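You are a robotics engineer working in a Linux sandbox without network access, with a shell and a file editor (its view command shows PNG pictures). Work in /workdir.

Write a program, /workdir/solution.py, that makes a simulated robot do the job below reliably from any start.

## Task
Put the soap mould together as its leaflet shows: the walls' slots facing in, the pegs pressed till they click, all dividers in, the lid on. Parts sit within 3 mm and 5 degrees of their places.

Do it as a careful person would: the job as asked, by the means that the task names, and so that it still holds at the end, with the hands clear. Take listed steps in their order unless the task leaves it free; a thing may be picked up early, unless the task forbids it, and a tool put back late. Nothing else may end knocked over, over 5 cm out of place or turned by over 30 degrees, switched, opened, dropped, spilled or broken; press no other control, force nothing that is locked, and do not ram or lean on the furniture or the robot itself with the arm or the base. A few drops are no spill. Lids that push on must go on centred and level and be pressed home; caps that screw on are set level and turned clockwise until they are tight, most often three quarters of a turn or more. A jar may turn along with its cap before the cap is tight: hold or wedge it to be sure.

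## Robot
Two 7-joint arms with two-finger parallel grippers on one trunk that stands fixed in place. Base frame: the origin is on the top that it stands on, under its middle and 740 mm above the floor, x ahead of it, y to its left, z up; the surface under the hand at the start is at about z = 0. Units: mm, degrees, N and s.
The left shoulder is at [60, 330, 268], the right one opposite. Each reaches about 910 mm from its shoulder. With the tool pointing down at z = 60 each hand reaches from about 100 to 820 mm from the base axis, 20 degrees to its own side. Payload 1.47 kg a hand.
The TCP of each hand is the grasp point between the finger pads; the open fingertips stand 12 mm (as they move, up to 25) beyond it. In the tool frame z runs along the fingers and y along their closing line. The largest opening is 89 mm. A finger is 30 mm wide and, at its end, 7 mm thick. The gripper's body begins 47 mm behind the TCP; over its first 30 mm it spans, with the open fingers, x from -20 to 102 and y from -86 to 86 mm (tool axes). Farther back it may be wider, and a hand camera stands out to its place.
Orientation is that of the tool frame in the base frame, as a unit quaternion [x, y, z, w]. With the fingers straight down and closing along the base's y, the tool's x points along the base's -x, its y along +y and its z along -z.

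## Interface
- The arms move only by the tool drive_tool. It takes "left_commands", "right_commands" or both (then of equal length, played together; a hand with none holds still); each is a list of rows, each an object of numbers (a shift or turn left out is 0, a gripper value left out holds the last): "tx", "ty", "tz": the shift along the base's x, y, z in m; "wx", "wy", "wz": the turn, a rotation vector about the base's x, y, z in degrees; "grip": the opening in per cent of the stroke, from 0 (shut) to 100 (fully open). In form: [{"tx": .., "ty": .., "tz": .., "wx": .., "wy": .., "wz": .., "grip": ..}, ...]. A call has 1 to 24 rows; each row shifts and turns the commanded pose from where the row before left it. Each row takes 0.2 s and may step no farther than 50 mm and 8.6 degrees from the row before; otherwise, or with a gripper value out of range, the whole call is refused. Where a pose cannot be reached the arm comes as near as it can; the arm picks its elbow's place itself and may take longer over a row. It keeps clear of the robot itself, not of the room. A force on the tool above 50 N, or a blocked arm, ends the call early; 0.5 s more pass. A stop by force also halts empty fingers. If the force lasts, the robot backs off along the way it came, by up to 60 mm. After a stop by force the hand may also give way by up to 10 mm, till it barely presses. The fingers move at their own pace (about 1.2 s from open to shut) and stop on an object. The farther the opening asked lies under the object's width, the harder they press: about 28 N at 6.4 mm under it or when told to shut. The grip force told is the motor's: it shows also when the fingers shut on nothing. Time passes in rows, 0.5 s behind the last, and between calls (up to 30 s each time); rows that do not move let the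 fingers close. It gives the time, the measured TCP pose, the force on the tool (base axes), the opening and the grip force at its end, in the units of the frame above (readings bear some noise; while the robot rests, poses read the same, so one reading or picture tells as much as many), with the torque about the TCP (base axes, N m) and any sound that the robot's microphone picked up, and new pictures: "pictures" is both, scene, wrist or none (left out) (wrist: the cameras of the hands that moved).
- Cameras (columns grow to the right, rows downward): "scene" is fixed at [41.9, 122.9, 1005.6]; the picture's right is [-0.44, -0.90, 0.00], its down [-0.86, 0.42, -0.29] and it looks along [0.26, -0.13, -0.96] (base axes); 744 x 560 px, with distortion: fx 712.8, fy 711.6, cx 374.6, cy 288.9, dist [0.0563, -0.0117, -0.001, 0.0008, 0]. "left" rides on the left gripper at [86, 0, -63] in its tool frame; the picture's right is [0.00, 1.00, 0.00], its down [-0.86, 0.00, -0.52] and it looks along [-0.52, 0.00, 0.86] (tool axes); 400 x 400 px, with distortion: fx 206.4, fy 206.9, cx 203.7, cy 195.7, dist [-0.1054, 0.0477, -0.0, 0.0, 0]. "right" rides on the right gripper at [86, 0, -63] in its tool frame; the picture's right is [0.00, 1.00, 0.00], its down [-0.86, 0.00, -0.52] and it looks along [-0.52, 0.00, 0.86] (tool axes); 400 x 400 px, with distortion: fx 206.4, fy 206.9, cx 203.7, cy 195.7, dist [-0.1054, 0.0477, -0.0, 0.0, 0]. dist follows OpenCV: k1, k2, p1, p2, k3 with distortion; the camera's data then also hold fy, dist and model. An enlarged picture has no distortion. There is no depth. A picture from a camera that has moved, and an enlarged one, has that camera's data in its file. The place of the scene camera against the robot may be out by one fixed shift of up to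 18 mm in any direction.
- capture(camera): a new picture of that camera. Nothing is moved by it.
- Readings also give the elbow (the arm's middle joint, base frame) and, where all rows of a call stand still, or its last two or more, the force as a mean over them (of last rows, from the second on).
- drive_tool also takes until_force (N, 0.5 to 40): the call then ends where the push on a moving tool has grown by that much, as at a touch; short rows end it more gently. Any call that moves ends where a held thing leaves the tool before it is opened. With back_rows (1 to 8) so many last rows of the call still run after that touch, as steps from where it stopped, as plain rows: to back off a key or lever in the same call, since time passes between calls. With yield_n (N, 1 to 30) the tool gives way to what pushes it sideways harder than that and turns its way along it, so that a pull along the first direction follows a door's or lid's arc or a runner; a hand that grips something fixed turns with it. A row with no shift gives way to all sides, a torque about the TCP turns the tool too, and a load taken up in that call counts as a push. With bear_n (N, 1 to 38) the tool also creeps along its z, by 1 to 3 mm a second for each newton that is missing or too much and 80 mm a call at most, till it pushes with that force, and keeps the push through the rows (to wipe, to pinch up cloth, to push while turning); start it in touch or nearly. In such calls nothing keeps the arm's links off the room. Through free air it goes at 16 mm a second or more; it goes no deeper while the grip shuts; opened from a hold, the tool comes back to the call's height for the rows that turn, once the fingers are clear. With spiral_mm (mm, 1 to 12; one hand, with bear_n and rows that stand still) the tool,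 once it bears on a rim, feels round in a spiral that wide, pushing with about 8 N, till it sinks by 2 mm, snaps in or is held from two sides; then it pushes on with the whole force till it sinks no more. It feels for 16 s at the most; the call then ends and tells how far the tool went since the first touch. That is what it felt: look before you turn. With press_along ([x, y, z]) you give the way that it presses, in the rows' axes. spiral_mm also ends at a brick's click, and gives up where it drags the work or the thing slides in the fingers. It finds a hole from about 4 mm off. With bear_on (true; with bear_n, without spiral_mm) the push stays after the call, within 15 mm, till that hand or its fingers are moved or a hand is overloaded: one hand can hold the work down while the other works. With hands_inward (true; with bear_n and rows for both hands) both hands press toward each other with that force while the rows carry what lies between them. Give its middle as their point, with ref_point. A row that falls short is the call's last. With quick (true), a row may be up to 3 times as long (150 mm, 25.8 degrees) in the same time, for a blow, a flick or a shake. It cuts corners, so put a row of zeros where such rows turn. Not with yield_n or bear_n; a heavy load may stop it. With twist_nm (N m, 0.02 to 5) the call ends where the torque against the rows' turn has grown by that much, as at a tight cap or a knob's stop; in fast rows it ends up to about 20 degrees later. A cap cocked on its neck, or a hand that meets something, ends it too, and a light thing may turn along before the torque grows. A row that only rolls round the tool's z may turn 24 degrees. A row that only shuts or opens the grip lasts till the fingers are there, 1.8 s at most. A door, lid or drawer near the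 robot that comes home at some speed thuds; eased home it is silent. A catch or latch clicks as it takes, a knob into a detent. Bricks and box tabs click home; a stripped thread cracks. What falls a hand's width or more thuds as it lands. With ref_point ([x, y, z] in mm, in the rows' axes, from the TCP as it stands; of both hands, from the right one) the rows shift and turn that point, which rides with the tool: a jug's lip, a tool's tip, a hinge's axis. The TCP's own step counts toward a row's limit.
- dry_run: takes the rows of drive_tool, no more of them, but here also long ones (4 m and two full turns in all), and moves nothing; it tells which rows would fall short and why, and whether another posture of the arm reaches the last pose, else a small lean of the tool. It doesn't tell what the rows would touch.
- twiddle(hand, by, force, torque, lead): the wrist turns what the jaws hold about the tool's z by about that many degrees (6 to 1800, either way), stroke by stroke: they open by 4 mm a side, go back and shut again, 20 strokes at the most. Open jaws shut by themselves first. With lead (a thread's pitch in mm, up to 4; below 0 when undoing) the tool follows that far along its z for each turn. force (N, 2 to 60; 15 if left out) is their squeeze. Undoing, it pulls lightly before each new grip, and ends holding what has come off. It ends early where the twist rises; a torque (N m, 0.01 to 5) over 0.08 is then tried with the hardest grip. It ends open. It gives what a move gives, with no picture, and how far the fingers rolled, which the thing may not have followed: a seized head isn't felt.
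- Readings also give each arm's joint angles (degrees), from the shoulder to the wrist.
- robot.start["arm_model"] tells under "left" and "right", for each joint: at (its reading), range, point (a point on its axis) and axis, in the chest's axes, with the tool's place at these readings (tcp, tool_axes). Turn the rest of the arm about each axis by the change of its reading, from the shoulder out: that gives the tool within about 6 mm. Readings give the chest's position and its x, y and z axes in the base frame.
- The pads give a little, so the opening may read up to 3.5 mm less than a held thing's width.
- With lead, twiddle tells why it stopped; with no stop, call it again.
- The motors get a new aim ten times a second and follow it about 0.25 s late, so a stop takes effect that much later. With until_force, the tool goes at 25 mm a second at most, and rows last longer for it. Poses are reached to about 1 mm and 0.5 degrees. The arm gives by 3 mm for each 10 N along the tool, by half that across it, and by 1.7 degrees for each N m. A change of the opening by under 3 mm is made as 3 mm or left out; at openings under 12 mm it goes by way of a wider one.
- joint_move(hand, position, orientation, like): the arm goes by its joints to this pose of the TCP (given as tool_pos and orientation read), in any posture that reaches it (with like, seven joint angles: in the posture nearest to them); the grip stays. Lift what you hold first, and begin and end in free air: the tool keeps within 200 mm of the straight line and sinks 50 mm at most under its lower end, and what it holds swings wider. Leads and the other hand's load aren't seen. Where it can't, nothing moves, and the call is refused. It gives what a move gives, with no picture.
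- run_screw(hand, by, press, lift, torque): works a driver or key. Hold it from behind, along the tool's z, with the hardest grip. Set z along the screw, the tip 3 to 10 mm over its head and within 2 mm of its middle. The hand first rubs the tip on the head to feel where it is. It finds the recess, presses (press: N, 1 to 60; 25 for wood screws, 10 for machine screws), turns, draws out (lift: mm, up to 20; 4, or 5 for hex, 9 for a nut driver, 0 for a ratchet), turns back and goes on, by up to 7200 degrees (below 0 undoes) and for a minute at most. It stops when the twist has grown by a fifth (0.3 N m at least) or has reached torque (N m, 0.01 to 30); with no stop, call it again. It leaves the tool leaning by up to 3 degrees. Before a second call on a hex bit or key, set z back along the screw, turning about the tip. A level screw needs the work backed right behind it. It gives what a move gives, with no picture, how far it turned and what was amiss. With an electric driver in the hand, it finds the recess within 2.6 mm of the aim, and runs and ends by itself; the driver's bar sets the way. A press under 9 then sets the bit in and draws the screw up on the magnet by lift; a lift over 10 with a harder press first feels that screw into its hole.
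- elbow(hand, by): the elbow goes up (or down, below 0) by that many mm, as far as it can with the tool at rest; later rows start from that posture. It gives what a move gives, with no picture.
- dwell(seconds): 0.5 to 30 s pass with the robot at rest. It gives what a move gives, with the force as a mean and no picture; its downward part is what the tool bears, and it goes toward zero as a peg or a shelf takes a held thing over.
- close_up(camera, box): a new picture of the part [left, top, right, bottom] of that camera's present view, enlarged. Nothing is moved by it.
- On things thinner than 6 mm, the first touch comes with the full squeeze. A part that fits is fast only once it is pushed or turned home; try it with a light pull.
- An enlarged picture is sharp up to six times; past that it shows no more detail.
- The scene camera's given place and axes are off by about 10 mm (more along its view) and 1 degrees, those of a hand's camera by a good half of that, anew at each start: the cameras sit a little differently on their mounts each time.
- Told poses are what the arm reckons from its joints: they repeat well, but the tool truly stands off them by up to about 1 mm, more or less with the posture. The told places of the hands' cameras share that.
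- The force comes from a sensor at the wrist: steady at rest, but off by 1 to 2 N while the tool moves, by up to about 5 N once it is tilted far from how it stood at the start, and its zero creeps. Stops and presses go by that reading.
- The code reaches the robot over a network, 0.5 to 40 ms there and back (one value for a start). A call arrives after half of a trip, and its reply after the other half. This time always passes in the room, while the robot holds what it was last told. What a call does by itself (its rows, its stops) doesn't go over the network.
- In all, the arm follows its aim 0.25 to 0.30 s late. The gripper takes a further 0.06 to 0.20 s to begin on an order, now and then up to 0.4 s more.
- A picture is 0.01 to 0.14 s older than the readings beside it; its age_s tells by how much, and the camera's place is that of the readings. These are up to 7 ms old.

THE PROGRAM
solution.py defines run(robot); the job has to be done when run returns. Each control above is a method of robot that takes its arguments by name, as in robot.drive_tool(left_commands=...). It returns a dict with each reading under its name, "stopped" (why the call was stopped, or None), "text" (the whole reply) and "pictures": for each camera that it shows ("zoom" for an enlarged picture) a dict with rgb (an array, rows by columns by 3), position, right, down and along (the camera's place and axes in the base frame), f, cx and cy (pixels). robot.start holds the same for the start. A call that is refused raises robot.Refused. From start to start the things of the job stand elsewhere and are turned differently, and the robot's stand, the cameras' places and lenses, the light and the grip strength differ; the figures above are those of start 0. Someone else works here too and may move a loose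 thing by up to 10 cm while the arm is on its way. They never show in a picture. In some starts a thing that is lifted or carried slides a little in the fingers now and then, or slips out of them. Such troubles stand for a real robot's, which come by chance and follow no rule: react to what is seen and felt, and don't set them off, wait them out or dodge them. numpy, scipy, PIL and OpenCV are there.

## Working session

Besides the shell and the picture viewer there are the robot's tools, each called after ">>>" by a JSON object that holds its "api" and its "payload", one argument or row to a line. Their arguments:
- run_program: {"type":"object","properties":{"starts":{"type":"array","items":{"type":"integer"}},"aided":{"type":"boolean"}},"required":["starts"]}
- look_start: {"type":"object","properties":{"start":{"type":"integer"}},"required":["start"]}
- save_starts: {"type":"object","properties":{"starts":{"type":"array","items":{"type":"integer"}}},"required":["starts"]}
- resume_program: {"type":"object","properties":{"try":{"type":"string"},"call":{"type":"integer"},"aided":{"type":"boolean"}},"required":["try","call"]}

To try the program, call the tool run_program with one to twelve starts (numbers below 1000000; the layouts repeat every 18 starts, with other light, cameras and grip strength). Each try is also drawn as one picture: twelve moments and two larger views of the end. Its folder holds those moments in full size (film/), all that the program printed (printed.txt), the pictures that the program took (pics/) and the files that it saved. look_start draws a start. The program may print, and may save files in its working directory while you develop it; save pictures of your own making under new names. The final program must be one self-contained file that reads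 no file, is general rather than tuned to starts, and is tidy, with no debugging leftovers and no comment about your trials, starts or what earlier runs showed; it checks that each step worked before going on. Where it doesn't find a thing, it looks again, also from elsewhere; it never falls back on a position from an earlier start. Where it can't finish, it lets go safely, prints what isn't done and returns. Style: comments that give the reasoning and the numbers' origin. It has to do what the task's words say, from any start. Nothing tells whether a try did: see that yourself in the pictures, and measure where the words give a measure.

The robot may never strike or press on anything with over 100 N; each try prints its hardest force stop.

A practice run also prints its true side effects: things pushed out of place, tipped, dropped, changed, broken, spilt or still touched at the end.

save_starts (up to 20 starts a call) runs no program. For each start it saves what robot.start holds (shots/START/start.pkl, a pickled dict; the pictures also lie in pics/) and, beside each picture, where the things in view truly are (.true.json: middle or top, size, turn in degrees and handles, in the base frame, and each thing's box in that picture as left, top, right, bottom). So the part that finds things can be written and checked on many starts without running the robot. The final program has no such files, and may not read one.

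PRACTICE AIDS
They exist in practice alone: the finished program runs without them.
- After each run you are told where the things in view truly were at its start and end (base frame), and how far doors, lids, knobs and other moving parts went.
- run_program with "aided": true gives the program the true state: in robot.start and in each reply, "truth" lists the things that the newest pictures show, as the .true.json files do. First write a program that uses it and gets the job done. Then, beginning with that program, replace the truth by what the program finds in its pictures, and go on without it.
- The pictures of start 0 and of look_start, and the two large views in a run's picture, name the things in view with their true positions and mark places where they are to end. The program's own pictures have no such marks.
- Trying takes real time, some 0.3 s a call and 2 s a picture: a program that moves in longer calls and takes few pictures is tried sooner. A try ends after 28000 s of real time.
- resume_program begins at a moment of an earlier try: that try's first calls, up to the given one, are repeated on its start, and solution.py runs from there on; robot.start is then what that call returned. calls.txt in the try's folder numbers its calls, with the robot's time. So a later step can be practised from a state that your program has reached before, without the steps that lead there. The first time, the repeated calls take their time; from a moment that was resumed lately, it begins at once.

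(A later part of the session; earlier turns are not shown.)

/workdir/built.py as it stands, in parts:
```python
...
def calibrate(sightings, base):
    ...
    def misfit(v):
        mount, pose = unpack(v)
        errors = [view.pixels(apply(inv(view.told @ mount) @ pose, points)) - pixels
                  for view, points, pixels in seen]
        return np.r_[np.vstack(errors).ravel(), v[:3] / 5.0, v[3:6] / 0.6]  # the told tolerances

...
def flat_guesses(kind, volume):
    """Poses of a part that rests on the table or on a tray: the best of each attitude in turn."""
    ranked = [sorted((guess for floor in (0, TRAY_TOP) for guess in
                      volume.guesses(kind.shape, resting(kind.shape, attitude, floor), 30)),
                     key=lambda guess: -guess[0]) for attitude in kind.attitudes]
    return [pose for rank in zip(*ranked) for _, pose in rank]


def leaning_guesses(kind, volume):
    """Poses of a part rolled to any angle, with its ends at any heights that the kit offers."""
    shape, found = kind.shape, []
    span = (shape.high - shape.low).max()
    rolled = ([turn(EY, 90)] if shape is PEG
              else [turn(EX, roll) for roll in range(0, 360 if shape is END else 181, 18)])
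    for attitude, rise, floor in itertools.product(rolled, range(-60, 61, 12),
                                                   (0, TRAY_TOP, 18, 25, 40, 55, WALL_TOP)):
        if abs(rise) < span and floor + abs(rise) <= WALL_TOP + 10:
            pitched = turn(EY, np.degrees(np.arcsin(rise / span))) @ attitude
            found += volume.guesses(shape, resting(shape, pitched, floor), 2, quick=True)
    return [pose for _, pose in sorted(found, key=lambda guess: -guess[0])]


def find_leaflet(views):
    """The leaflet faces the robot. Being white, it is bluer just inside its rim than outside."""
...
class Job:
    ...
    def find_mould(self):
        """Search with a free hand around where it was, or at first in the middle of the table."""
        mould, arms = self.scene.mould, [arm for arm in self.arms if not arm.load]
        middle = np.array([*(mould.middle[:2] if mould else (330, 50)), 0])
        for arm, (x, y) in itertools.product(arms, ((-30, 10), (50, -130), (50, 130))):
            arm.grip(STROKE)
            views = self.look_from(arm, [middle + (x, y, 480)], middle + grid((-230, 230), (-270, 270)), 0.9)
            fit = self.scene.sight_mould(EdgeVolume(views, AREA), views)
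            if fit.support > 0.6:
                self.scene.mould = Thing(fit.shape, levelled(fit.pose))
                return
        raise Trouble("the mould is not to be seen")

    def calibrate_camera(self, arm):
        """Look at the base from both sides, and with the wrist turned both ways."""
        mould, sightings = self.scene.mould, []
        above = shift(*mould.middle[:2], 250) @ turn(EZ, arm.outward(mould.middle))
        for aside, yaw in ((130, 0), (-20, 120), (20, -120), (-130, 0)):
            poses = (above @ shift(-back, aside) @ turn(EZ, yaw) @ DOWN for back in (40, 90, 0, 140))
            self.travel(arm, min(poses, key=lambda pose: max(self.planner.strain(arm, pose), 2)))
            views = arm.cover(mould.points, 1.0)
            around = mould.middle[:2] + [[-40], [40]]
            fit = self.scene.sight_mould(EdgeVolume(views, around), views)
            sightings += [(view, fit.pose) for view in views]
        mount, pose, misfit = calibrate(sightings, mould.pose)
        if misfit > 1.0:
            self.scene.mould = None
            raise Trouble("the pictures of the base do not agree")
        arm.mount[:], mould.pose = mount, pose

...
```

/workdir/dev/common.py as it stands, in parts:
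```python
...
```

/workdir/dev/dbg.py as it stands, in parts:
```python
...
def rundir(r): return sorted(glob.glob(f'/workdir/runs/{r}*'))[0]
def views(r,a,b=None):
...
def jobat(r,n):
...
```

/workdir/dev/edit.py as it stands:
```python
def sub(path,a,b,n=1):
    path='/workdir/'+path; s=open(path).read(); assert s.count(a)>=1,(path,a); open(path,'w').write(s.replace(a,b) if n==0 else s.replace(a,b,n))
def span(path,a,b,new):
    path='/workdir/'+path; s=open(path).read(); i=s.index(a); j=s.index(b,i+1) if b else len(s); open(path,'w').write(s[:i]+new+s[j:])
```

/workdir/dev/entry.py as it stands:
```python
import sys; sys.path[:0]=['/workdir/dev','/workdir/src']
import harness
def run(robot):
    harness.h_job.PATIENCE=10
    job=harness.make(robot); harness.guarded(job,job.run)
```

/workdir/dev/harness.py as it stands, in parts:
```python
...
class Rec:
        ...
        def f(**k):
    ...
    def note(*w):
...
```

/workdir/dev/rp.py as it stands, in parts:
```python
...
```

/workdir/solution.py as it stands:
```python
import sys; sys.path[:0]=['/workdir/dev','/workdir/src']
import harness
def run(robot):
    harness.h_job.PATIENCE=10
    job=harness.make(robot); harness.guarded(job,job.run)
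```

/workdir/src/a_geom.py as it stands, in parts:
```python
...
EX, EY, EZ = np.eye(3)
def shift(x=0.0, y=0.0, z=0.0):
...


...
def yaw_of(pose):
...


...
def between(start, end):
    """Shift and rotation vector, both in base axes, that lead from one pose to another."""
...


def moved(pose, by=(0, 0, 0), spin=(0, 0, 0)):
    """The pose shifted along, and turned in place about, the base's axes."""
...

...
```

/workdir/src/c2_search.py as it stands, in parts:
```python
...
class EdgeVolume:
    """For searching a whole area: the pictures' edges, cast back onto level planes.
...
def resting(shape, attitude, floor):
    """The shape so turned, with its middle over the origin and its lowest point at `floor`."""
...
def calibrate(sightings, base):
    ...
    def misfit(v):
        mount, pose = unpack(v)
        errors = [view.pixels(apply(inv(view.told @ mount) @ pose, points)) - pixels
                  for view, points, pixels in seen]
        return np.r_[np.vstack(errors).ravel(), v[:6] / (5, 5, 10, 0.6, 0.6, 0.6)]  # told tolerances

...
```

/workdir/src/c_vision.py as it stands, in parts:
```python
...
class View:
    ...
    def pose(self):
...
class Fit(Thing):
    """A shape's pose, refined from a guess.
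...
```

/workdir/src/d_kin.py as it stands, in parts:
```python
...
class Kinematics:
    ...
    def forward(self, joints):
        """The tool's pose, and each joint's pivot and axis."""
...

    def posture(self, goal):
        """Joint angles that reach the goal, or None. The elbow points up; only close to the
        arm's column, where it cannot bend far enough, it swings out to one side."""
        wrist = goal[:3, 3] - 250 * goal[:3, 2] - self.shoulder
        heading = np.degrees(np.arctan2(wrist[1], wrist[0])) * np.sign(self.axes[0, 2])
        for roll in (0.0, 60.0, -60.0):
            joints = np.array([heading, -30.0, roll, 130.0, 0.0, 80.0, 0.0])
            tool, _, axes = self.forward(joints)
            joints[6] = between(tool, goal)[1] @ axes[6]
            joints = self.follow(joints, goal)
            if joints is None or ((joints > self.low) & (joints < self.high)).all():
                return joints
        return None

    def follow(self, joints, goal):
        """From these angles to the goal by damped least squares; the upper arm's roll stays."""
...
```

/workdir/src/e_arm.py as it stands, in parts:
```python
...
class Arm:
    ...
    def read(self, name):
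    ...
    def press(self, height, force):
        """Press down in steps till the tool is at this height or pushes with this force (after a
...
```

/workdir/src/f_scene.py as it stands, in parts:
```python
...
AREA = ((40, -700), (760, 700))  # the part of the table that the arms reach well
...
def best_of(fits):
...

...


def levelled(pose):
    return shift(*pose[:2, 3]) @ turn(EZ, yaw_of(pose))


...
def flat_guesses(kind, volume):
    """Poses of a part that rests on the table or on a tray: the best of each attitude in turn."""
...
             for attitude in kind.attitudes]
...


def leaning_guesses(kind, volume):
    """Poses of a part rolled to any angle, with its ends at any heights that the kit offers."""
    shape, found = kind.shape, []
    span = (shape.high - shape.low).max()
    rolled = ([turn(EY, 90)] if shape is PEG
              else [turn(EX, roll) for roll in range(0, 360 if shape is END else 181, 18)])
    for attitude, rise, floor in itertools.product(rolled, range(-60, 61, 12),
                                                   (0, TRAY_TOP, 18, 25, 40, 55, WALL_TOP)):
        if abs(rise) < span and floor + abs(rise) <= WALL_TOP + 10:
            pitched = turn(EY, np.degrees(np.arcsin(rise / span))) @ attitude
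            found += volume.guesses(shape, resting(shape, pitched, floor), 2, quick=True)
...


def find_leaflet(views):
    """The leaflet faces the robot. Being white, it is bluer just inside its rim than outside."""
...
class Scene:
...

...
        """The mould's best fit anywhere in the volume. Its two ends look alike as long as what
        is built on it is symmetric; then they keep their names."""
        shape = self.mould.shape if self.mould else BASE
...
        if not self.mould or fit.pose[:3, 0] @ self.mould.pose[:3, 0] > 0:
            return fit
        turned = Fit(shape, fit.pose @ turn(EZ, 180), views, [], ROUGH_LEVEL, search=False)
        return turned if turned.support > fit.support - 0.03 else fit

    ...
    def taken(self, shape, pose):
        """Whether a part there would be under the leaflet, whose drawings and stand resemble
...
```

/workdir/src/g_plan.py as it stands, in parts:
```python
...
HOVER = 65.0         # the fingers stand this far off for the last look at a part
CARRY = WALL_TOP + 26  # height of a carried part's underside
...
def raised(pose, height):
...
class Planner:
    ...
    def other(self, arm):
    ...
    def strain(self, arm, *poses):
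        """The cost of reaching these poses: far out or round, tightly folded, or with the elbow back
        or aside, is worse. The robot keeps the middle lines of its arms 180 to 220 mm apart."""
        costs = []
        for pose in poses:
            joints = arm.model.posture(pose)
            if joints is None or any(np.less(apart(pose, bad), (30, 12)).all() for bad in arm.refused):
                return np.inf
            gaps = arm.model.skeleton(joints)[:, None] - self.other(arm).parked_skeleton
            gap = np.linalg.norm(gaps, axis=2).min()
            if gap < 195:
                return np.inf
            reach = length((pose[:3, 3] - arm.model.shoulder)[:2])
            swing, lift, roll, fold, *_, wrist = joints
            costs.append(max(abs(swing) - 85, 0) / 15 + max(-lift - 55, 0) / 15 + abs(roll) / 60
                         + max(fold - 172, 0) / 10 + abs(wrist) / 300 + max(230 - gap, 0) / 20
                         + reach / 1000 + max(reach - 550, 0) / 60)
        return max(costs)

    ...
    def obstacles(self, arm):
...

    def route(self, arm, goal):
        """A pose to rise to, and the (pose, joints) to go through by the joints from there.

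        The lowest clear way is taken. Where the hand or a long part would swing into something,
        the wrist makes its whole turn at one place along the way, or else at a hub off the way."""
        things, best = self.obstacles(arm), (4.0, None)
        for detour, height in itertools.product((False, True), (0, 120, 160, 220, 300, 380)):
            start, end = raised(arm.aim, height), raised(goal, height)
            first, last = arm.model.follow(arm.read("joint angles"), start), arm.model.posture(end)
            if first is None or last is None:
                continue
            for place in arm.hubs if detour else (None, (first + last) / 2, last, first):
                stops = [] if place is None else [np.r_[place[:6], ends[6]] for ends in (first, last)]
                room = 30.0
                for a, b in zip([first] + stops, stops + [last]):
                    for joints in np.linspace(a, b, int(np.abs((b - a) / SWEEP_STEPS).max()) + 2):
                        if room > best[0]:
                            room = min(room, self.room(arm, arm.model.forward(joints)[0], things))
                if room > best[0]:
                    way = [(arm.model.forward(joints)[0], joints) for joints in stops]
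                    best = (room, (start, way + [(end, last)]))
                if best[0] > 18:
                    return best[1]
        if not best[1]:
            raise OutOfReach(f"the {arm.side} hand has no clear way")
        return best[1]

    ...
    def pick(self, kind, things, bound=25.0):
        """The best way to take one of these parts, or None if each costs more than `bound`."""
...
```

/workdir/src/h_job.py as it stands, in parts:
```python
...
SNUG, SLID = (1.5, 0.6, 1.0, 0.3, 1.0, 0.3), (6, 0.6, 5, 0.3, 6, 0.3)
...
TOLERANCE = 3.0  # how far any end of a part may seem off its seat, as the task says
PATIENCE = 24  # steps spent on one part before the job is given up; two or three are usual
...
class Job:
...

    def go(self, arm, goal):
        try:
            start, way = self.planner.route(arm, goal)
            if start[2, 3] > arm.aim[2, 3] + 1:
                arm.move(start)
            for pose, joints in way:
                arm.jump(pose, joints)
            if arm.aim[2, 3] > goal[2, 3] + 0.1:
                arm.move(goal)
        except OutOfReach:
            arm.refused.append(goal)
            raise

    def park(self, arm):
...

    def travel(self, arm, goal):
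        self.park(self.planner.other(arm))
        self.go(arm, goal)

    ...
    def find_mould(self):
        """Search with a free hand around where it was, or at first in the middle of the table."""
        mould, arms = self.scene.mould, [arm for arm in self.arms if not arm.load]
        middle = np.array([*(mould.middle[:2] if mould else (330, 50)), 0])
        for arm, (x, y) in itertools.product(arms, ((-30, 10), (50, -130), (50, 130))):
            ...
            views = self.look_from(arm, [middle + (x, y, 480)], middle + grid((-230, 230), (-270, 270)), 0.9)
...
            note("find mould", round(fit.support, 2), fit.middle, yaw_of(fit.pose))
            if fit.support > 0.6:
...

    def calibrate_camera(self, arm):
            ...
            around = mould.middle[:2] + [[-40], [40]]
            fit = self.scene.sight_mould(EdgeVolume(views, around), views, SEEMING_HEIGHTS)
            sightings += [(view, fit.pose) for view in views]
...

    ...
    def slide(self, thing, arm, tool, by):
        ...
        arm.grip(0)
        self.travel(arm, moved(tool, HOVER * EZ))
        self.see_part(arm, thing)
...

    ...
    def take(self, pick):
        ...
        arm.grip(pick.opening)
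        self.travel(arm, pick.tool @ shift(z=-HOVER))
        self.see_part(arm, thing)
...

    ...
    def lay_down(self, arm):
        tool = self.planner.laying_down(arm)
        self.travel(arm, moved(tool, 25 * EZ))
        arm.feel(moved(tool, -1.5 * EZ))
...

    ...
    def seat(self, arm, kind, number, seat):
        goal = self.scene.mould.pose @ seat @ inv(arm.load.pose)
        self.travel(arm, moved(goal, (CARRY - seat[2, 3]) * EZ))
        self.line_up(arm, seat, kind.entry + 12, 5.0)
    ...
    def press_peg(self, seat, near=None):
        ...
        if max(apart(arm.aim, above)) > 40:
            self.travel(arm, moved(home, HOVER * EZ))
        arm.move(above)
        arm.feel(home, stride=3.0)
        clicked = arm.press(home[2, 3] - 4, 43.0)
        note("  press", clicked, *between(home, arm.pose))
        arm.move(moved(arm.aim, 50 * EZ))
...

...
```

```bash
cd /workdir/dev && python - <<'EOF'
from edit import *
span('src/f_scene.py','    def sight_mould(','        if not self.mould or fit.pose','''    def sight_mould(self, volume, views, heights=(0,)):
        """The mould's best fit anywhere in the volume. Its two ends look alike as long as what
        is built on it is symmetric; then they keep their names."""
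        shape = self.mould.shape if self.mould else BASE
        guesses = [guess for z in heights for guess in volume.guesses(shape, shift(z=z), 4)]
        fit = best_of(Fit(shape, pose, views, [], (4, 4, 6, 1, 1, 1.5)) for pose in ranked(guesses)[:5])
''')
sub('src/f_scene.py','''def levelled(pose):''','''def ranked(guesses):
    return [pose for _, pose in sorted(guesses, key=lambda guess: -guess[0])]


def levelled(pose):''')
span('src/f_scene.py','    ranked = [sorted((guess','def leaning_guesses','''    lists = [ranked(guess for floor in (0, TRAY_TOP)
                    for guess in volume.guesses(kind.shape, resting(kind.shape, attitude, floor), 30))
             for attitude in kind.attitudes]
    return [pose for poses in zip(*lists) for pose in poses]


''')
sub('src/f_scene.py','    return [pose for _, pose in sorted(found, key=lambda guess: -guess[0])]\n\n\ndef find_leaflet','    return ranked(found)\n\n\ndef find_leaflet')
sub('src/h_job.py','''TOLERANCE = 3.0''','''# A camera that is not yet calibrated may be centimetres off along its view, and so may the table.
SEEMING_HEIGHTS = range(-32, 33, 8)
TOLERANCE = 3.0''')
sub('src/h_job.py','''            fit = self.scene.sight_mould(EdgeVolume(views, AREA), views)
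''','''            heights = SEEMING_HEIGHTS if arm in self.uncalibrated else (0,)
            fit = self.scene.sight_mould(EdgeVolume(views, AREA), views, heights)
''')
sub('src/h_job.py','EdgeVolume(views, around), views)','EdgeVolume(views, around), views, SEEMING_HEIGHTS)')
sub('src/c2_search.py','v[:3] / 5.0, v[3:6] / 0.6]  # the told tolerances','v[:6] / (5, 5, 10, 0.6, 0.6, 0.6)]  # told tolerances')
EOF
cat > t26.py <<'EOF'
from dbg import *
# first sighting of the base with a faked large mount error
for r in ('018_start9','018_start1','018_start12'):
    n=int(open(rundir(r)+'/log.txt').readline().split()[0][1:])
    for dz in (0,-25,25):
        vs=views(r,n)
        for v in vs: v.mount=shift(z=dz)
        t=time.time(); f=Scene().sight_mould(EdgeVolume(vs,AREA),vs,range(-32,33,8)); print(r,dz,f.pose[:3,3],round(yaw_of(f.pose),1),round(f.support,2),round(time.time()-t,1))
EOF
python t26.py; cd ..; dev/lg 018_start13 90 170
```

```text
018_start9 0 [334.89  19.28  -0.97] -18.4 0.8 8.2
018_start9 -25 [339.15  13.93  22.84] 161.6 0.8 8.5
018_start9 25 [330.68  24.62 -25.03] -18.4 0.8 8.6
018_start1 0 [356.39 122.43  -5.68] -4.0 0.83 8.7
018_start1 -25 [360.45 117.03  18.3 ] -4.0 0.83 8.5
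018_start1 25 [352.34 127.82 -29.68] 176.0 0.83 8.4
018_start12 0 [293.57  34.6   12.27] -177.7 0.83 8.4
018_start12 -25 [297.67  29.11  36.23] 2.3 0.83 8.8
018_start12 25 [289.48  40.07 -11.78] -177.7 0.83 8.4
#8 6s find mould 0.79 [312.    37.3   18.72] 15.16
#16 23s calib left [2.84 0.95 5.99] [0.12 0.06 0.19] [308.37  36.03] 15.02 0.16
#25 42s calib right [ 1.18  1.03 -1.57] [-0.29  0.03 -0.26] [308.23  36.87] 15.02 0.11
#59 62s survey 24 78 leaflet0.56(631,120,133) rack0.54(363,291,8) board0.70(374,-280,16) lid0.70(457,-280,24) end0.68(330,-250,31) short0.87(477,299,23) long0.72(351,291,
#59 62s side wall
#68 96s   inspect 0.7 [304.11 288.43  31.72] [1.34 0.42 0.45] 0.1
#68 96s   pick left lean 0 26.0 [ 0.    0.   44.92]
#110 123s   check 0.77 185 0.52 0.54
#110 123s side wall
#116 129s   inspect 0.66 [253.83 285.43  31.87] [0.73 0.8  0.75] 0.4
#116 129s   pick left lean 0 26.0 [ 0.    0.   44.92]
#124 135s TROUBLE the fingers met something on their way
#165 155s survey 30 27 leaflet0.56(613,112,131) rack0.57(363,292,8) board0.71(374,-280,16) end0.71(330,-250,31) lid0.74(457,-280,24) side0.69(253,285,31) end0.66(258,-250
#187 194s hunt [(0.65, array([253.6 , 285.23,  31.17]), 0)]
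#187 194s side wall
#193 227s   inspect 0.63 [254.04 285.43  32.2 ] [0.44 0.2  1.04] 0.3
#193 227s   pick left lean 0 26.0 [ 0.    0.   44.92]
#233 250s   check 0.75 181 0.48 0.79
#233 250s end wall
#242 260s   inspect 0.73 [ 330.54 -249.8    32.3 ] [ 0.68 -0.21  1.39] 0.3
#242 260s   pick right lean 0 26.0 [ 0.    0.   44.92]
#280 288s   check 0.75 259 0.45 1.1
#280 288s end wall
#288 293s   inspect 0.75 [ 258.63 -250.03   32.8 ] [ 0.83 -0.51  1.75] 0.1
#288 293s   pick right lean 0 26.0 [ 0.    0.   44.92]
#335 324s   check 0.79 252 0.44 0.69
#335 324s peg
#339 332s   inspect 0.93 [ 291.17 -368.34   38.32] [ 0.58 -0.8   1.46] 0.9
#339 332s   pick right lean 1 30.0 [ 0.    0.   55.99]
#384 369s   press True [ 0.22 -0.49  0.64] [-0.01  0.11 -0.12]
#389 370s   check 0.88 44 0.66 1.0
#389 370s peg
#393 377s   inspect 0.85 [ 308.02 -459.75    8.73] [ 0.3  -0.84  1.77] 89.7
#393 377s   pick right lean 0 30.0 [  0.   -18.99  18.  ]
#449 431s   press True [-0.9   0.4   0.54] [ 0.24 -0.08 -0.06]
#454 432s   check 0.86 44 0.57 1.55
#454 432s peg
#459 440s   inspect 0.85 [ 430.55 -420.23    8.14] [ 0.52 -0.33  1.17] 89.7
#459 440s   pick right lean 0 30.0 [  0.   -18.99  18.  ]
#514 490s   press True [0.16 0.64 0.04] [-0.11 -0.02 -0.07]
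#519 491s   check 0.84 44 0.83 0.81
#519 491s peg
#524 499s   inspect 0.86 [ 204.37 -382.19    8.18] [-0.04 -0.69  1.06] 90.0
#524 499s   pick right lean 15 30.0 [  0.   -23.47  24.77]
#577 558s   press True [-0.72  0.25  0.04] [-0.01  0.11 -0.04]
#582 560s   check 0.82 45 0.64 0.8
#582 560s long divider
#590 565s   inspect 0.82 [351.73 291.77  24.98] [0.35 0.47 1.44] 0.0
#590 565s   pick left lean 0 18.0 [ 0.    0.   38.55]
#636 593s   check 0.88 173 0.55 1.07
#636 593s short divider
#641 602s   inspect 0.86 [477.3  299.71  24.88] [-0.23  0.06  2.61] 0.1
#641 602s   pick left lean 0 18.0 [21.    0.   38.55]
#684 629s   check 0.91 149 0.76 0.28
#684 629s short divider
#688 636s   inspect 0.86 [435.34 297.07  24.53] [-0.56  0.49  1.39] 0.1
#688 636s   pick left lean 0 18.0 [21.    0.   38.55]
#746 672s TROUBLE there was no seat under it
#759 684s find mould 0.74 [307.45  37.96  12.38] 15.2
#792 723s   search 29.44 [-2.5 -1.   7.7] ['the left tool went since the first touch: [0.1, 0.2, -0.6]']
#797 737s   search 3.14 [-0.6 -1.2  0.4] ['the left tool went since the first touch: [-1.5, 0.1, -25.6]', 'stopped in row 4 (left hand): it sank and bears again, or is he
#808 741s   check 0.87 136 1.33 2.69
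#842 761s survey 24 10 leaflet0.55(631,120,133) rack0.57(363,292,8) board0.73(375,-280,17) lid0.69(457,-280,25) short0.65(393,294,25)
#842 761s short divider
#847 780s   inspect 0.84 [393.39 294.43  25.14] [0.62 0.69 0.52] 0.1
#847 780s   pick left lean 0 18.0 [21.    0.   38.55]
#900 830s   search 6.25 [ 3.9 -1.7  4.4] ['the left tool went since the first touch: [0.0, 0.0, 0.0]']
#905 850s   search 6.45 [-5.1 -5.5  7.4] ['the left tool went since the first touch: [-2.0, 2.4, 0.1]']
#910 863s   search 6.15 [-4.8 -0.7  7. ] ['the left tool went since the first touch: [2.6, 9.6, -0.1]']
#914 866s TROUBLE it does not go in
#925 875s find mould 0.75 [308.73  46.83  12.28] 18.77
#958 900s   check 0.91 150 0.64 0.13
#998 920s survey 30 9 leaflet0.57(614,112,131) rack0.57(363,292,8) board0.75(374,-280,16) lid0.75(457,-280,24)
#998 920s lid
#1008 936s   inspect 0.61 [ 456.67 -279.36   25.41] [-0.11  0.42  1.49] 0.3
#1008 936s   pick right lean 0 30.0 [ 0.    0.   42.99]
#1061 965s   check 0.6 320 1.26 1.77
#1062 968s DONE 13
```

```bash
cd /workdir && awk '{n=substr($1,2)+0} n>=116 && n<=124' runs/018_start13/log.txt | cut -c1-200; python dev/rp.py 018_start13 left 117 126; awk '{n=substr($1,2)+0} n>=688 && n<=914' runs/018_start13/log.txt | grep -v " step" | cut -c1-170
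```

```text
#116 129s   inspect 0.66 [253.83 285.43  31.87] [0.73 0.8  0.75] 0.4
#116 129s   plan 2.1
#116 129s   pick left lean 0 26.0 [ 0.    0.   44.92]
#120 131s   hover 0.83 [ 0.43 -0.28  0.2 ] [-0.1  -0.1   0.01]
#124 135s   down [ 0.28 -0.48  3.61] [ 0.15  0.06 -0.18] False
#124 135s TROUBLE the fingers met something on their way
#117 joint_move [('hand', 'left')] 130.7 [254.1, 285.2, 118.8] F [-0.1, 0.1, 0.0] o 26.4  []
#121 dry_run []   F  o   []
#122 d [] 131.6 [254.3, 285.2, 93.5] F [0.1, -0.3, -0.2] o 26.4  []
#123 d [('until_force', 3.5)] 133.6 [254.5, 284.6, 59.6] F [0.5, -0.3, 0.5] o 26.4  []
#124 d [('until_force', 3.5)] 134.7 [254.6, 284.7, 57.6] F [0.0, -0.5, 0.2] o 26.4  []
#125 d [] 136.3 [255.0, 285.0, 122.7] F [0.3, -0.2, -0.4] o 26.4  []
#126 d [] 137.8 [255.0, 285.0, 122.3] F [0.5, 0.0, -0.4] o 88.3  []
#688 636s   inspect 0.86 [435.34 297.07  24.53] [-0.56  0.49  1.39] 0.1
#688 636s   plan 0.7
#688 636s   pick left lean 0 18.0 [21.    0.   38.55]
#691 638s   hover 0.95 [ 0.2  -0.01  0.08] [ 0.02 -0.12  0.06]
#695 642s   down [-0.13  0.33  0.27] [-0.08  0.29  0.16] False
#697 642s   hover 0.92 [ 0.31 -0.25  0.07] [ 0.   -0.09 -0.02]
#698 644s   grip 4.0 4 [-0.3 -0.4 -0.4] 25.6
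#702 646s   load 0.73 0.73 169 [-0.65 -0.39 -0.39] [-0.05 -0.14  0.75]
#709 648s   load 0.72 0.77 101 [-1.99 -0.27  7.08] [ 0.12  3.19 -0.1 ]
#709 648s   mould 0.68 1681 [-0.22 -0.12  0.45] [-0.   -0.11 -0.06]
#716 650s   load 0.78 0.74 109 [0.22 0.02 0.02] [-0.07  0.11  0.04]
#716 650s   mould 0.67 1543 [ 0.14 -0.15  0.21] [ 0.05 -0.14 -0.07]
#718 652s   lower 28.47 [-0.3  0.4  0.7] []
#728 656s   load 0.76 0.76 110 [ 1.3  -0.02  0.3 ] [-0.09  0.45 -0.01]
#728 656s   mould 0.65 1735 [-0.12  0.17  0.22] [ 0.12 -0.1  -0.  ]
#730 658s   lower 27.7 [-0.3  0.1  0.4] []
#735 662s   lower 19.7 [ 1.1 -0.2 -0.6] []
#739 667s   lower 1.3 [ 0.9 -1.  -1.3] []
#743 670s   lower -3.5 [ 0.2 -0.1 -0.2] []
#746 672s   home -3.2 False
#746 672s TROUBLE there was no seat under it
#749 674s   load 0.7 0.74 106 [-7.78  0.14  7.28] [-0.02 -5.71 -0.12]
#759 684s find mould 0.74 [307.45  37.96  12.38] 15.2
#767 692s   load 0.75 0.79 96 [ 3.98 -0.47 -3.78] [-0.02  4.3   0.18]
#767 692s   mould 0.68 1708 [ 0.4  -1.25  0.44] [-0.04 -0.13 -0.06]
#774 694s   load 0.79 0.77 106 [ 0.34  0.29 -0.19] [-0.12  0.06 -0.07]
#774 694s   mould 0.67 1577 [-0.17 -0.23  0.46] [-0.03 -0.07 -0.03]
#776 697s   lower 24.77 [ 0.1 -0.4  0. ] []
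#786 701s   load 0.77 0.75 116 [ 0.26  0.27 -0.26] [-0.11  0.07 -0.08]
#786 701s   mould 0.66 1652 [0.08 0.05 0.31] [ 0.05 -0.2  -0.01]
#788 703s   lower 25.34 [-0.1 -0.4  0.1] []
#792 723s   search 29.44 [-2.5 -1.   7.7] ['the left tool went since the first touch: [0.1, 0.2, -0.6]']
#793 724s   lower 24.44 [-0.4 -0.2  0.1] []
#797 737s   search 3.14 [-0.6 -1.2  0.4] ['the left tool went since the first touch: [-1.5, 0.1, -25.6]', 'stopped in row 4 (left hand): it sank and bears again, or is he
#800 739s   home 3.14 False
#808 741s   mould 0.65 2518 [ 0.2  -0.    0.55] [0.65 0.13 0.03]
#808 741s   check 0.87 136 1.33 2.69
#842 761s survey 24 10 leaflet0.55(631,120,133) rack0.57(363,292,8) board0.73(375,-280,17) lid0.69(457,-280,25) short0.65(393,294,25)
#842 761s short divider
#847 780s   inspect 0.84 [393.39 294.43  25.14] [0.62 0.69 0.52] 0.1
#847 780s   plan 0.6
#847 780s   pick left lean 0 18.0 [21.    0.   38.55]
#851 784s   hover 0.94 [ 0.29 -0.47  0.01] [-0.01 -0.2  -0.01]
#855 788s   down [0.16 0.38 0.09] [ 0.03  0.08 -0.12] False
#857 788s   hover 0.92 [ 0.23 -0.18 -0.01] [ 0.   -0.2   0.02]
#858 789s   grip 4.0 4 [-0.1 -0.4 -0.2] 25.6
#862 792s   load 0.74 0.74 169 [-0.19 -0.59  0.09] [ 0.   -0.02  0.67]
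#869 794s   load 0.6 0.74 103 [3.16 0.16 9.02] [-0.19  7.86  0.16]
#869 794s   mould 0.62 1812 [0.27 0.82 0.8 ] [ 0.49  0.11 -0.24]
#876 795s   load 0.69 0.68 61 [0.09 0.14 0.02] [-0.01  0.17  0.07]
#876 795s   mould 0.52 1623 [-0.33  0.05  0.6 ] [0.25 0.07 0.01]
#878 800s   lower 14.62 [-0.3 -0.3 -0.4] []
#882 804s   lower 2.72 [-0.2 -0.6 -1.5] []
#893 807s   load 0.62 0.59 116 [ 0.56  0.25 -0.16] [-0.15  0.09  0.07]
#893 807s   mould 0.65 1421 [0.18 0.17 0.68] [ 0.54  0.11 -0.03]
#895 810s   lower 2.85 [ 0.1 -1.6 -1.8] []
#900 830s   search 6.25 [ 3.9 -1.7  4.4] ['the left tool went since the first touch: [0.0, 0.0, 0.0]']
#901 831s   lower 1.35 [-0.2  0.5  0.6] []
#905 850s   search 6.45 [-5.1 -5.5  7.4] ['the left tool went since the first touch: [-2.0, 2.4, 0.1]']
#906 851s   lower 1.55 [-0.9 -0.4  0.5] []
#910 863s   search 6.15 [-4.8 -0.7  7. ] ['the left tool went since the first touch: [2.6, 9.6, -0.1]']
#911 864s   lower 1.25 [-2.6 -2.   1. ] []
#914 866s TROUBLE it does not go in
```

```bash
cd /workdir && grep -E "^#12[34] " runs/018_start13/replies.txt | sed 's/\\n/\n/g' | grep -v "^right\|^chest"; grep -h "  down" runs/01[5-8]*/log.txt | sed 's/[][]/ /g' | awk '{z=$6; if (z>1.2||z<-1.2) print}'; dev/lg 018_start6 200 260 | head -40
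```

```text
#123 drive_tool [('until_force', 3.5)] "time: 133.6
left_tool_pos: [254.5, 284.6, 59.6]
left_orientation: [0.685, 0.728, 0.0, -0.004]
left_ft_force: [0.5, -0.3, 0.5]
left_wrist_torque: [0.05, 0.07, 0.01]
left_opening: 26.4
left_gripper_force: 0.0
left_joint angles: [0.0, -41.6, 22.1, 180.9, 22.1, 41.1, 93.2]
left_elbow: [-98.0, 310.1, 519.1]
left joints allow a turn about the tool's z of: [270.0, -10.0]
#124 drive_tool [('until_force', 3.5)] "time: 134.7
left_tool_pos: [254.6, 284.7, 57.6]
left_orientation: [0.685, 0.728, -0.001, -0.003]
left_ft_force: [0.0, -0.5, 0.2]
left_wrist_torque: [0.09, 0.01, 0.01]
left_opening: 26.4
left_gripper_force: 0.1
left_joint angles: [-1.2, -41.2, 24.0, 180.9, 24.0, 40.7, 92.0]
left_elbow: [-95.9, 305.0, 519.9]
left joints allow a turn about the tool's z of: [270.0, 0.0]
#77 108s   down  -0.08 -0.42  3.01    0.15 -0.14  0.16  False
#127 136s   down   0.38 -0.09  3.13   -0.08 -0.12 -0.23  False
#77 106s   down  0.06 0.44 4.55   -0.14  0.23 -0.1   False
#77 85s   down   0.25 -0.44  1.36    0.23 -0.09  0.14  True
#124 135s   down   0.28 -0.48  3.61    0.15  0.06 -0.18  False
#349 451s   down  0.1  1.05 3.99   0.   0.12 0.15  False
#8 7s find mould 0.78 [307.42 -27.76  11.94] -161.37
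#16 24s calib left [-1.72 -2.78 -1.54] [-0.49 -0.24 -0.36] [310.18 -24.27] -161.12 0.15
#25 44s calib right [ 1.04 -1.58  4.94] [ 0.69 -0.1   0.13] [310.8  -24.09] -161.05 0.12
#59 65s survey 24 94 leaflet0.60(615,46,129) rack0.53(348,310,10) board0.60(375,-280,19) lid0.70(518,-335,27) end0.66(343,-246,34) short0.85(460,288,26) end0.64(259,-250,34) side0.60(289,324,34) short0.82(418,296,26) long0.68(336,314,26) side0.57(240,333,32) s
#59 65s side wall
#68 101s   inspect 0.76 [288.29 323.38  31.27] [-1.   -0.62 -2.55] 0.3
#68 101s   pick left lean 0 26.0 [ 0.    0.   44.92]
#81 113s TROUBLE the left hand did not get through: stopped in row 4 (left hand): the held thing left the tool; the commanded pose is now the measured one
#122 135s survey 30 31 leaflet0.63(613,46,130) rack0.55(347,311,10) board0.63(376,-280,18) end0.71(343,-246,32) long0.79(336,314,24) lid0.67(519,-334,27) end0.64(259,-250,32) side0.58(288,324,31) short0.85(459,288,24) short0.81(418,296,25) short0.80(377,305,25
#144 172s hunt [(0.58, array([287.87, 323.55,  31.4 ]), 0), (0.66, array([239.37, 333.62,  31.57]), 0)]
#144 172s side wall
#152 210s   inspect 0.7 [287.79 323.28  31.63] [-0.08 -0.27  0.23] 0.2
#152 210s   pick left lean 0 26.0 [ 0.    0.   44.92]
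#193 236s   check 0.79 187 0.85 0.49
#193 236s side wall
#199 243s   inspect 0.66 [239.32 333.6   31.39] [-0.05 -0.02 -0.17] 0.7
#199 243s   pick left lean 15 26.0 [-6.45  0.   44.07]
#214 254s TROUBLE the left arm stopped on its way: stopped (left hand): the held thing left the tool; the commanded pose is now the measured one
#248 274s survey 24 24 leaflet0.61(615,46,129) rack0.59(347,311,10) board0.61(375,-280,18) lid0.70(518,-335,26) short0.85(459,288,26) end0.65(343,-246,32) long0.72(335,313,26) end0.64(259,-251,32) short0.83(418,296,26) short0.63(376,305,27) peg0.75(392,-439,10
#270 314s hunt []
#270 314s side wall
#270 314s TROUBLE it is not to be seen
#309 362s survey 30 29 leaflet0.63(613,46,130) rack0.60(347,312,9) board0.63(376,-281,18) end0.70(343,-246,32) long0.77(335,314,24) lid0.66(518,-335,27) side0.66(173,349,5) end0.62(259,-250,32) short0.85(459,287,24) short0.80(376,305,24) short0.80(418,297,24) 
#331 400s hunt [(0.7, array([172.89, 348.26,   5.86]), 90)]
#331 400s side wall
#341 442s   inspect 0.65 [172.46 348.26   6.12] [-0.43 -0.    0.27] 89.9
#341 442s   pick left lean 15 60.0 [-60.63 -22.55  23.  ]
#349 451s TROUBLE the fingers met something on their way
#384 470s survey 24 24 leaflet0.61(614,46,129) rack0.59(347,311,10) board0.60(376,-281,18) lid0.69(518,-335,26) short0.84(459,288,26) end0.64(343,-246,33) long0.72(335,314,26) end0.64(259,-251,32) short0.83(418,297,26) side0.60(172,348,8) short0.62(376,305,27)
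#406 506s hunt [(0.72, array([172.89, 348.45,   5.74]), 90)]
#406 506s side wall
#416 542s   inspect 0.65 [172.73 347.99   5.62] [-0.16 -0.46 -0.13] 90.1
#416 542s   pick left lean 15 60.0 [-82.63 -22.55  23.  ]
#478 593s   check 0.8 181 0.49 0.14
#478 593s end wall
#486 598s   inspect 0.71 [ 343.1  -245.69   31.69] [-0.05  0.61 -0.91] 0.2
#486 598s   pick right lean 0 26.0 [ 0.    0.   44.92]
#489 600s TROUBLE it is not where it was
#534 624s survey 33 18 leaflet0.63(613,46,130) rack0.60(347,312,9) board0.63(376,-281,18) lid0.65(518,-335,28) long0.75(335,314,24) end0.71(423,-265,33) end0.64(259,-251,33) short0.86(459,287,23) short0.81(418,296,24) short0.79(376,305,24) peg0.73(392,-439,9) 
#555 648s hunt [(0.71, array([ 422.71, -264.88,   32.97]), 0), (0.7, array([ 259.2 , -250.17,   32.52]), 1)]
```

```bash
cd /workdir && grep "  down" runs/01[5-8]*/log.txt | sed 's/[][]/ /g' | awk '{z=$6; if (z>1.2||z<-1.2) print $1}' | while IFS=: read f n; do r=$(basename $(dirname $f)); n=${n#\#}; echo $r; python dev/rp.py $r left $((n-2)) $((n+3)) j | cut -c1-170; done; python - <<'EOF'
import pickle
s=pickle.load(open('/workdir/runs/018_start13/first.pkl','rb')); print(s['arm_model']['left']['range'])
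EOF
```

```text
015_start17
#75 d [] 104.4 [260.7, 335.1, 93.8] F [-0.2, -0.3, -0.3] o 25.9 [-2.8, -49.7, 1.6, 179.0, 1.9, 50.6, 87.0] []
#76 d [('until_force', 3.5)] 107.1 [260.9, 334.3, 60.6] F [-0.1, -0.4, 0.2] o 25.9 [-13.8, -42.2, 21.0, 181.2, 21.8, 40.9, 75.2] []
#77 d [('until_force', 3.5)] 108.3 [260.8, 334.1, 56.7] F [0.0, -0.1, 0.2] o 25.9 [-15.3, -41.0, 23.7, 181.2, 24.7, 39.8, 73.5] []
#80 d [] 109.8 [260.7, 334.1, 56.6] F [-0.2, -0.1, 0.2] o 11.9 [-15.3, -41.0, 23.7, 181.2, 24.7, 39.8, 73.5] []
015_start4
#125 d [] 132.4 [245.4, 260.8, 94.2] F [-0.5, 0.3, 0.3] o 26.4 [19.7, -49.6, 0.7, 178.7, 1.1, 51.7, 114.1] []
#126 d [('until_force', 3.5)] 134.4 [245.1, 260.5, 59.5] F [-0.1, -0.1, 0.4] o 26.4 [7.6, -41.9, 21.2, 181.0, 21.7, 41.7, 101.6] []
#127 d [('until_force', 3.5)] 135.5 [245.3, 260.5, 57.0] F [-0.2, -0.2, 0.4] o 26.4 [6.5, -41.3, 23.3, 181.1, 24.0, 41.1, 100.3] []
#130 d [] 137.0 [245.5, 260.4, 57.0] F [0.7, -0.2, 0.3] o 12.0 [6.5, -41.4, 23.3, 181.1, 24.0, 41.0, 100.4] []
015_start5
#75 d [] 103.0 [250.9, 271.1, 93.6] F [0.0, 0.5, -0.1] o 26.0 [16.7, -49.2, 0.1, 178.7, 0.6, 51.0, 124.2] []
#76 d [('until_force', 3.5)] 104.9 [250.3, 271.2, 59.1] F [0.2, 0.2, 0.2] o 26.0 [3.2, -41.9, 22.8, 180.9, 23.6, 41.5, 110.2] []
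#77 d [('until_force', 3.5)] 106.1 [250.1, 271.2, 58.2] F [0.2, 0.3, 0.0] o 26.0 [3.3, -41.5, 22.7, 181.0, 23.5, 41.1, 110.2] []
#78 d [] 107.6 [250.5, 270.7, 123.6] F [0.3, 0.2, 0.0] o 26.0 [1.1, -56.6, 19.1, 175.0, 18.5, 61.8, 110.6] []
#79 d [] 109.4 [250.6, 270.7, 123.5] F [0.1, 0.1, 0.0] o 88.9 [1.0, -56.6, 19.2, 175.0, 18.5, 61.7, 110.6] []
#80 joint_move [('hand', 'left')] 111.4 [309.7, 482.7, 397.4] F [0.2, 0.2, 0.1] o 88.9 [-41.9, -30.1, -0.4, 116.9, 12.5, 98.7, 89.4] []
017_start14
#75 d [] 81.4 [158.7, 216.8, 69.3] F [-0.2, 0.0, -0.2] o 60.0 [60.5, -45.6, 0.3, 180.3, -10.2, 58.0, -21.6] []
#76 d [('until_force', 3.5)] 83.3 [159.7, 224.8, 35.9] F [-0.2, 0.1, -0.3] o 60.0 [87.0, -44.2, -44.1, 180.9, -47.4, 58.3, 1.0] []
#77 d [('until_force', 3.5)] 84.7 [160.1, 226.2, 31.9] F [-0.3, 0.4, 0.6] o 60.0 [89.1, -44.1, -47.9, 180.9, -50.7, 58.4, 2.7] ['stopped in row 3 (left hand): the force o
#80 d [] 86.2 [162.4, 225.0, 34.4] F [2.1, 0.5, 6.7] o 46.1 [89.0, -44.6, -47.3, 180.7, -50.6, 59.0, 2.9] []
018_start13
#122 d [] 131.6 [254.3, 285.2, 93.5] F [0.1, -0.3, -0.2] o 26.4 [11.5, -49.3, 2.3, 178.8, 2.1, 51.1, 105.2] []
#123 d [('until_force', 3.5)] 133.6 [254.5, 284.6, 59.6] F [0.5, -0.3, 0.5] o 26.4 [0.0, -41.6, 22.1, 180.9, 22.1, 41.1, 93.2] []
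#124 d [('until_force', 3.5)] 134.7 [254.6, 284.7, 57.6] F [0.0, -0.5, 0.2] o 26.4 [-1.2, -41.2, 24.0, 180.9, 24.0, 40.7, 92.0] []
#125 d [] 136.3 [255.0, 285.0, 122.7] F [0.3, -0.2, -0.4] o 26.4 [-3.3, -56.5, 20.0, 175.0, 18.8, 61.5, 92.2] []
#126 d [] 137.8 [255.0, 285.0, 122.3] F [0.5, 0.0, -0.4] o 88.3 [-3.3, -56.5, 20.1, 175.1, 18.8, 61.3, 92.3] []
#127 joint_move [('hand', 'left')] 139.9 [309.9, 482.7, 397.4] F [0.0, -0.6, -0.1] o 88.3 [-42.0, -30.1, -0.2, 116.9, 12.4, 98.7, 89.8] []
018_start6
#347 d [] 448.0 [188.5, 416.7, 66.7] F [-0.2, 0.2, 1.5] o 59.5 [-43.6, -41.5, -0.7, 178.9, 9.1, 56.0, 26.1] []
#348 d [('until_force', 3.5)] 449.9 [187.1, 408.4, 33.1] F [-0.3, -0.2, 1.3] o 59.5 [-54.5, -33.8, 19.7, 181.0, 27.5, 47.4, 15.4] []
#349 d [('until_force', 3.5)] 451.1 [186.8, 407.9, 31.6] F [-0.4, 0.0, 1.2] o 59.5 [-56.1, -33.8, 22.1, 181.1, 29.5, 47.4, 14.1] []
#350 d [] 452.7 [190.7, 424.7, 94.2] F [-0.1, 0.1, 1.1] o 59.5 [-60.3, -46.5, 17.6, 174.7, 21.3, 66.1, 15.3] []
#351 d [] 454.0 [190.8, 424.8, 94.2] F [-0.3, -0.1, 1.0] o 88.3 [-60.3, -46.4, 17.6, 174.6, 21.3, 66.1, 15.4] []
#352 joint_move [('hand', 'left')] 456.2 [419.8, 423.4, 396.6] F [-0.2, -0.1, 0.9] o 88.3 [-20.9, -12.4, 0.0, 101.4, 9.2, 99.2, 29.3] []
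[[-175.0, 175.0], [-116.0, 118.0], [-175.0, 175.0], [-3.0, 181.0], [-175.0, 175.0], [-95.0, 178.0], [-175.0, 175.0]]
```

```bash
cd /workdir/dev && python - <<'EOF'
from edit import *
span('src/g_plan.py','    def route(self, arm, goal):','            if first is None or last is None','''    def route(self, arm, goal, onward):
        """A pose to rise to, and the (pose, joints) to go through by the joints from there. The arm
        arrives in a posture from which it can go straight on to the pose `onward`.

        The lowest clear way is taken. Where the hand or a long part would swing into something,
        the wrist makes its whole turn at one place along the way, or else at a hub off the way."""
        things, best, ahead = self.obstacles(arm), (4.0, None), arm.model.posture(onward)
        for detour, height in itertools.product((False, True), (0, 120, 160, 220, 300, 380)):
            start, end = raised(arm.aim, height), raised(goal, height)
            first = arm.model.follow(arm.read("joint angles"), start)
            last = arm.model.posture(end, 0.0 if ahead is None else ahead[2])
''')
sub('src/d_kin.py','def posture(self, goal):','def posture(self, goal, liked_roll=0.0):')
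sub('src/d_kin.py','for roll in (0.0, 60.0, -60.0):','for roll in (liked_roll, 60.0, -60.0):')
sub('src/h_job.py','''    def go(self, arm, goal):
        try:
            start, way = self.planner.route(arm, goal)''','''    def go(self, arm, goal, onward=None):
        try:
            start, way = self.planner.route(arm, goal, goal if onward is None else onward)''')
sub('src/h_job.py','''    def travel(self, arm, goal):
        self.park(self.planner.other(arm))
        self.go(arm, goal)''','''    def travel(self, arm, goal, onward=None):
        self.park(self.planner.other(arm))
        self.go(arm, goal, onward)''')
sub('src/h_job.py','self.travel(arm, moved(tool, HOVER * EZ))','self.travel(arm, moved(tool, HOVER * EZ), tool)')
sub('src/h_job.py','self.travel(arm, pick.tool @ shift(z=-HOVER))','self.travel(arm, pick.tool @ shift(z=-HOVER), pick.tool)')
sub('src/h_job.py','self.travel(arm, moved(tool, 25 * EZ))','self.travel(arm, moved(tool, 25 * EZ), tool)')
sub('src/h_job.py','self.travel(arm, moved(goal, (CARRY - seat[2, 3]) * EZ))','self.travel(arm, moved(goal, (CARRY - seat[2, 3]) * EZ), goal)')
sub('src/h_job.py','self.travel(arm, moved(home, HOVER * EZ))','self.travel(arm, moved(home, HOVER * EZ), home)')
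sub('src/h_job.py','''        clicked = arm.press(home[2, 3] - 4, 43.0)
        note("  press", clicked, *between(home, arm.pose))''','''        arm.press(home[2, 3] - 4, 43.0)
        note("  press", *between(home, arm.pose))''')
EOF
cat > t27.py <<'EOF'
from dbg import *
for r,n in (('018_start13',124),('018_start6',349),('017_start14',77),('015_start5',77)):
    job=jobat(r,n); a=job.arms[0]; P=moved(a.pose,-3*EZ); j=a.model.posture(P); h=a.model.posture(P@shift(z=-65),j[2])
    print(r,j,h,a.model.forward(j)[1][3],job.planner.strain(a,P))
EOF
python t27.py; grep -c snap /workdir/runs/018*/replies.txt
```

```text
018_start13 [-26.59 -55.75  60.   177.59  58.39  57.14  69.46] [-49.04 -96.13  60.   169.37  61.08 101.49  53.76] [-122.79  187.4   454.63] 2.040284681692377
018_start6 [-83.63 -46.21  60.   178.11  56.8   62.36  -4.28] [-100.12  -73.68   60.    170.29   53.84   93.38  -15.12] [ 83.69 132.69 489.71] 1.774371225278251
017_start14 [ 97.9  -50.42 -60.   179.81 -59.79  65.62   8.95] [116.95 -79.48 -60.   171.7  -55.73  98.45  21.11] [133.79 530.76 474.79] 2.814771792513799
015_start5 [-23.12 -56.68  60.   177.6   58.88  58.43  87.  ] [-47.06 -98.26  60.   169.13  61.75 104.17  70.42] [-133.76  197.75  450.84] 2.161196346751988
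/workdir/runs/018_start1/replies.txt:4
/workdir/runs/018_start10/replies.txt:4
/workdir/runs/018_start12/replies.txt:4
/workdir/runs/018_start13/replies.txt:4
/workdir/runs/018_start15/replies.txt:4
/workdir/runs/018_start2/replies.txt:4
/workdir/runs/018_start6/replies.txt:4
/workdir/runs/018_start7/replies.txt:4
/workdir/runs/018_start8/replies.txt:4
/workdir/runs/018_start9/replies.txt:0
```

```bash
cd /workdir/dev && python - <<'EOF'
from edit import *
sub('src/d_kin.py','for roll in (liked_roll, 60.0, -60.0):','for roll in (liked_roll, 35.0, -35.0, 60.0, -60.0):')
sub('src/g_plan.py','abs(roll) / 60','abs(roll) / 45')
EOF
python t27.py; cd ..; cp dev/entry.py solution.py
```

```text
018_start13 [ -8.25 -42.29  35.   180.32  34.9   42.33  85.21] [-16.3  -61.3   35.   174.25  33.28  66.33  80.78] [-99.05 276.35 513.75] 2.093010664182158
018_start6 [-65.06 -34.61  35.   180.34  38.83  49.4    8.11] [-74.97 -50.6   35.   173.65  33.8   71.08   4.94] [ 32.01 198.38 533.55] 1.7873578307961528
017_start14 [ 97.9  -50.42 -60.   179.81 -59.79  65.62   8.95] [116.95 -79.48 -60.   171.7  -55.73  98.45  21.11] [133.79 530.76 474.79] 3.1481051258471324
015_start5 [ -4.61 -42.89  35.   180.33  35.61  43.17 102.64] [-13.09 -61.73  35.   174.18  33.79  67.11  98.15] [-104.64  286.57  511.91] 2.1520796659037114
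```

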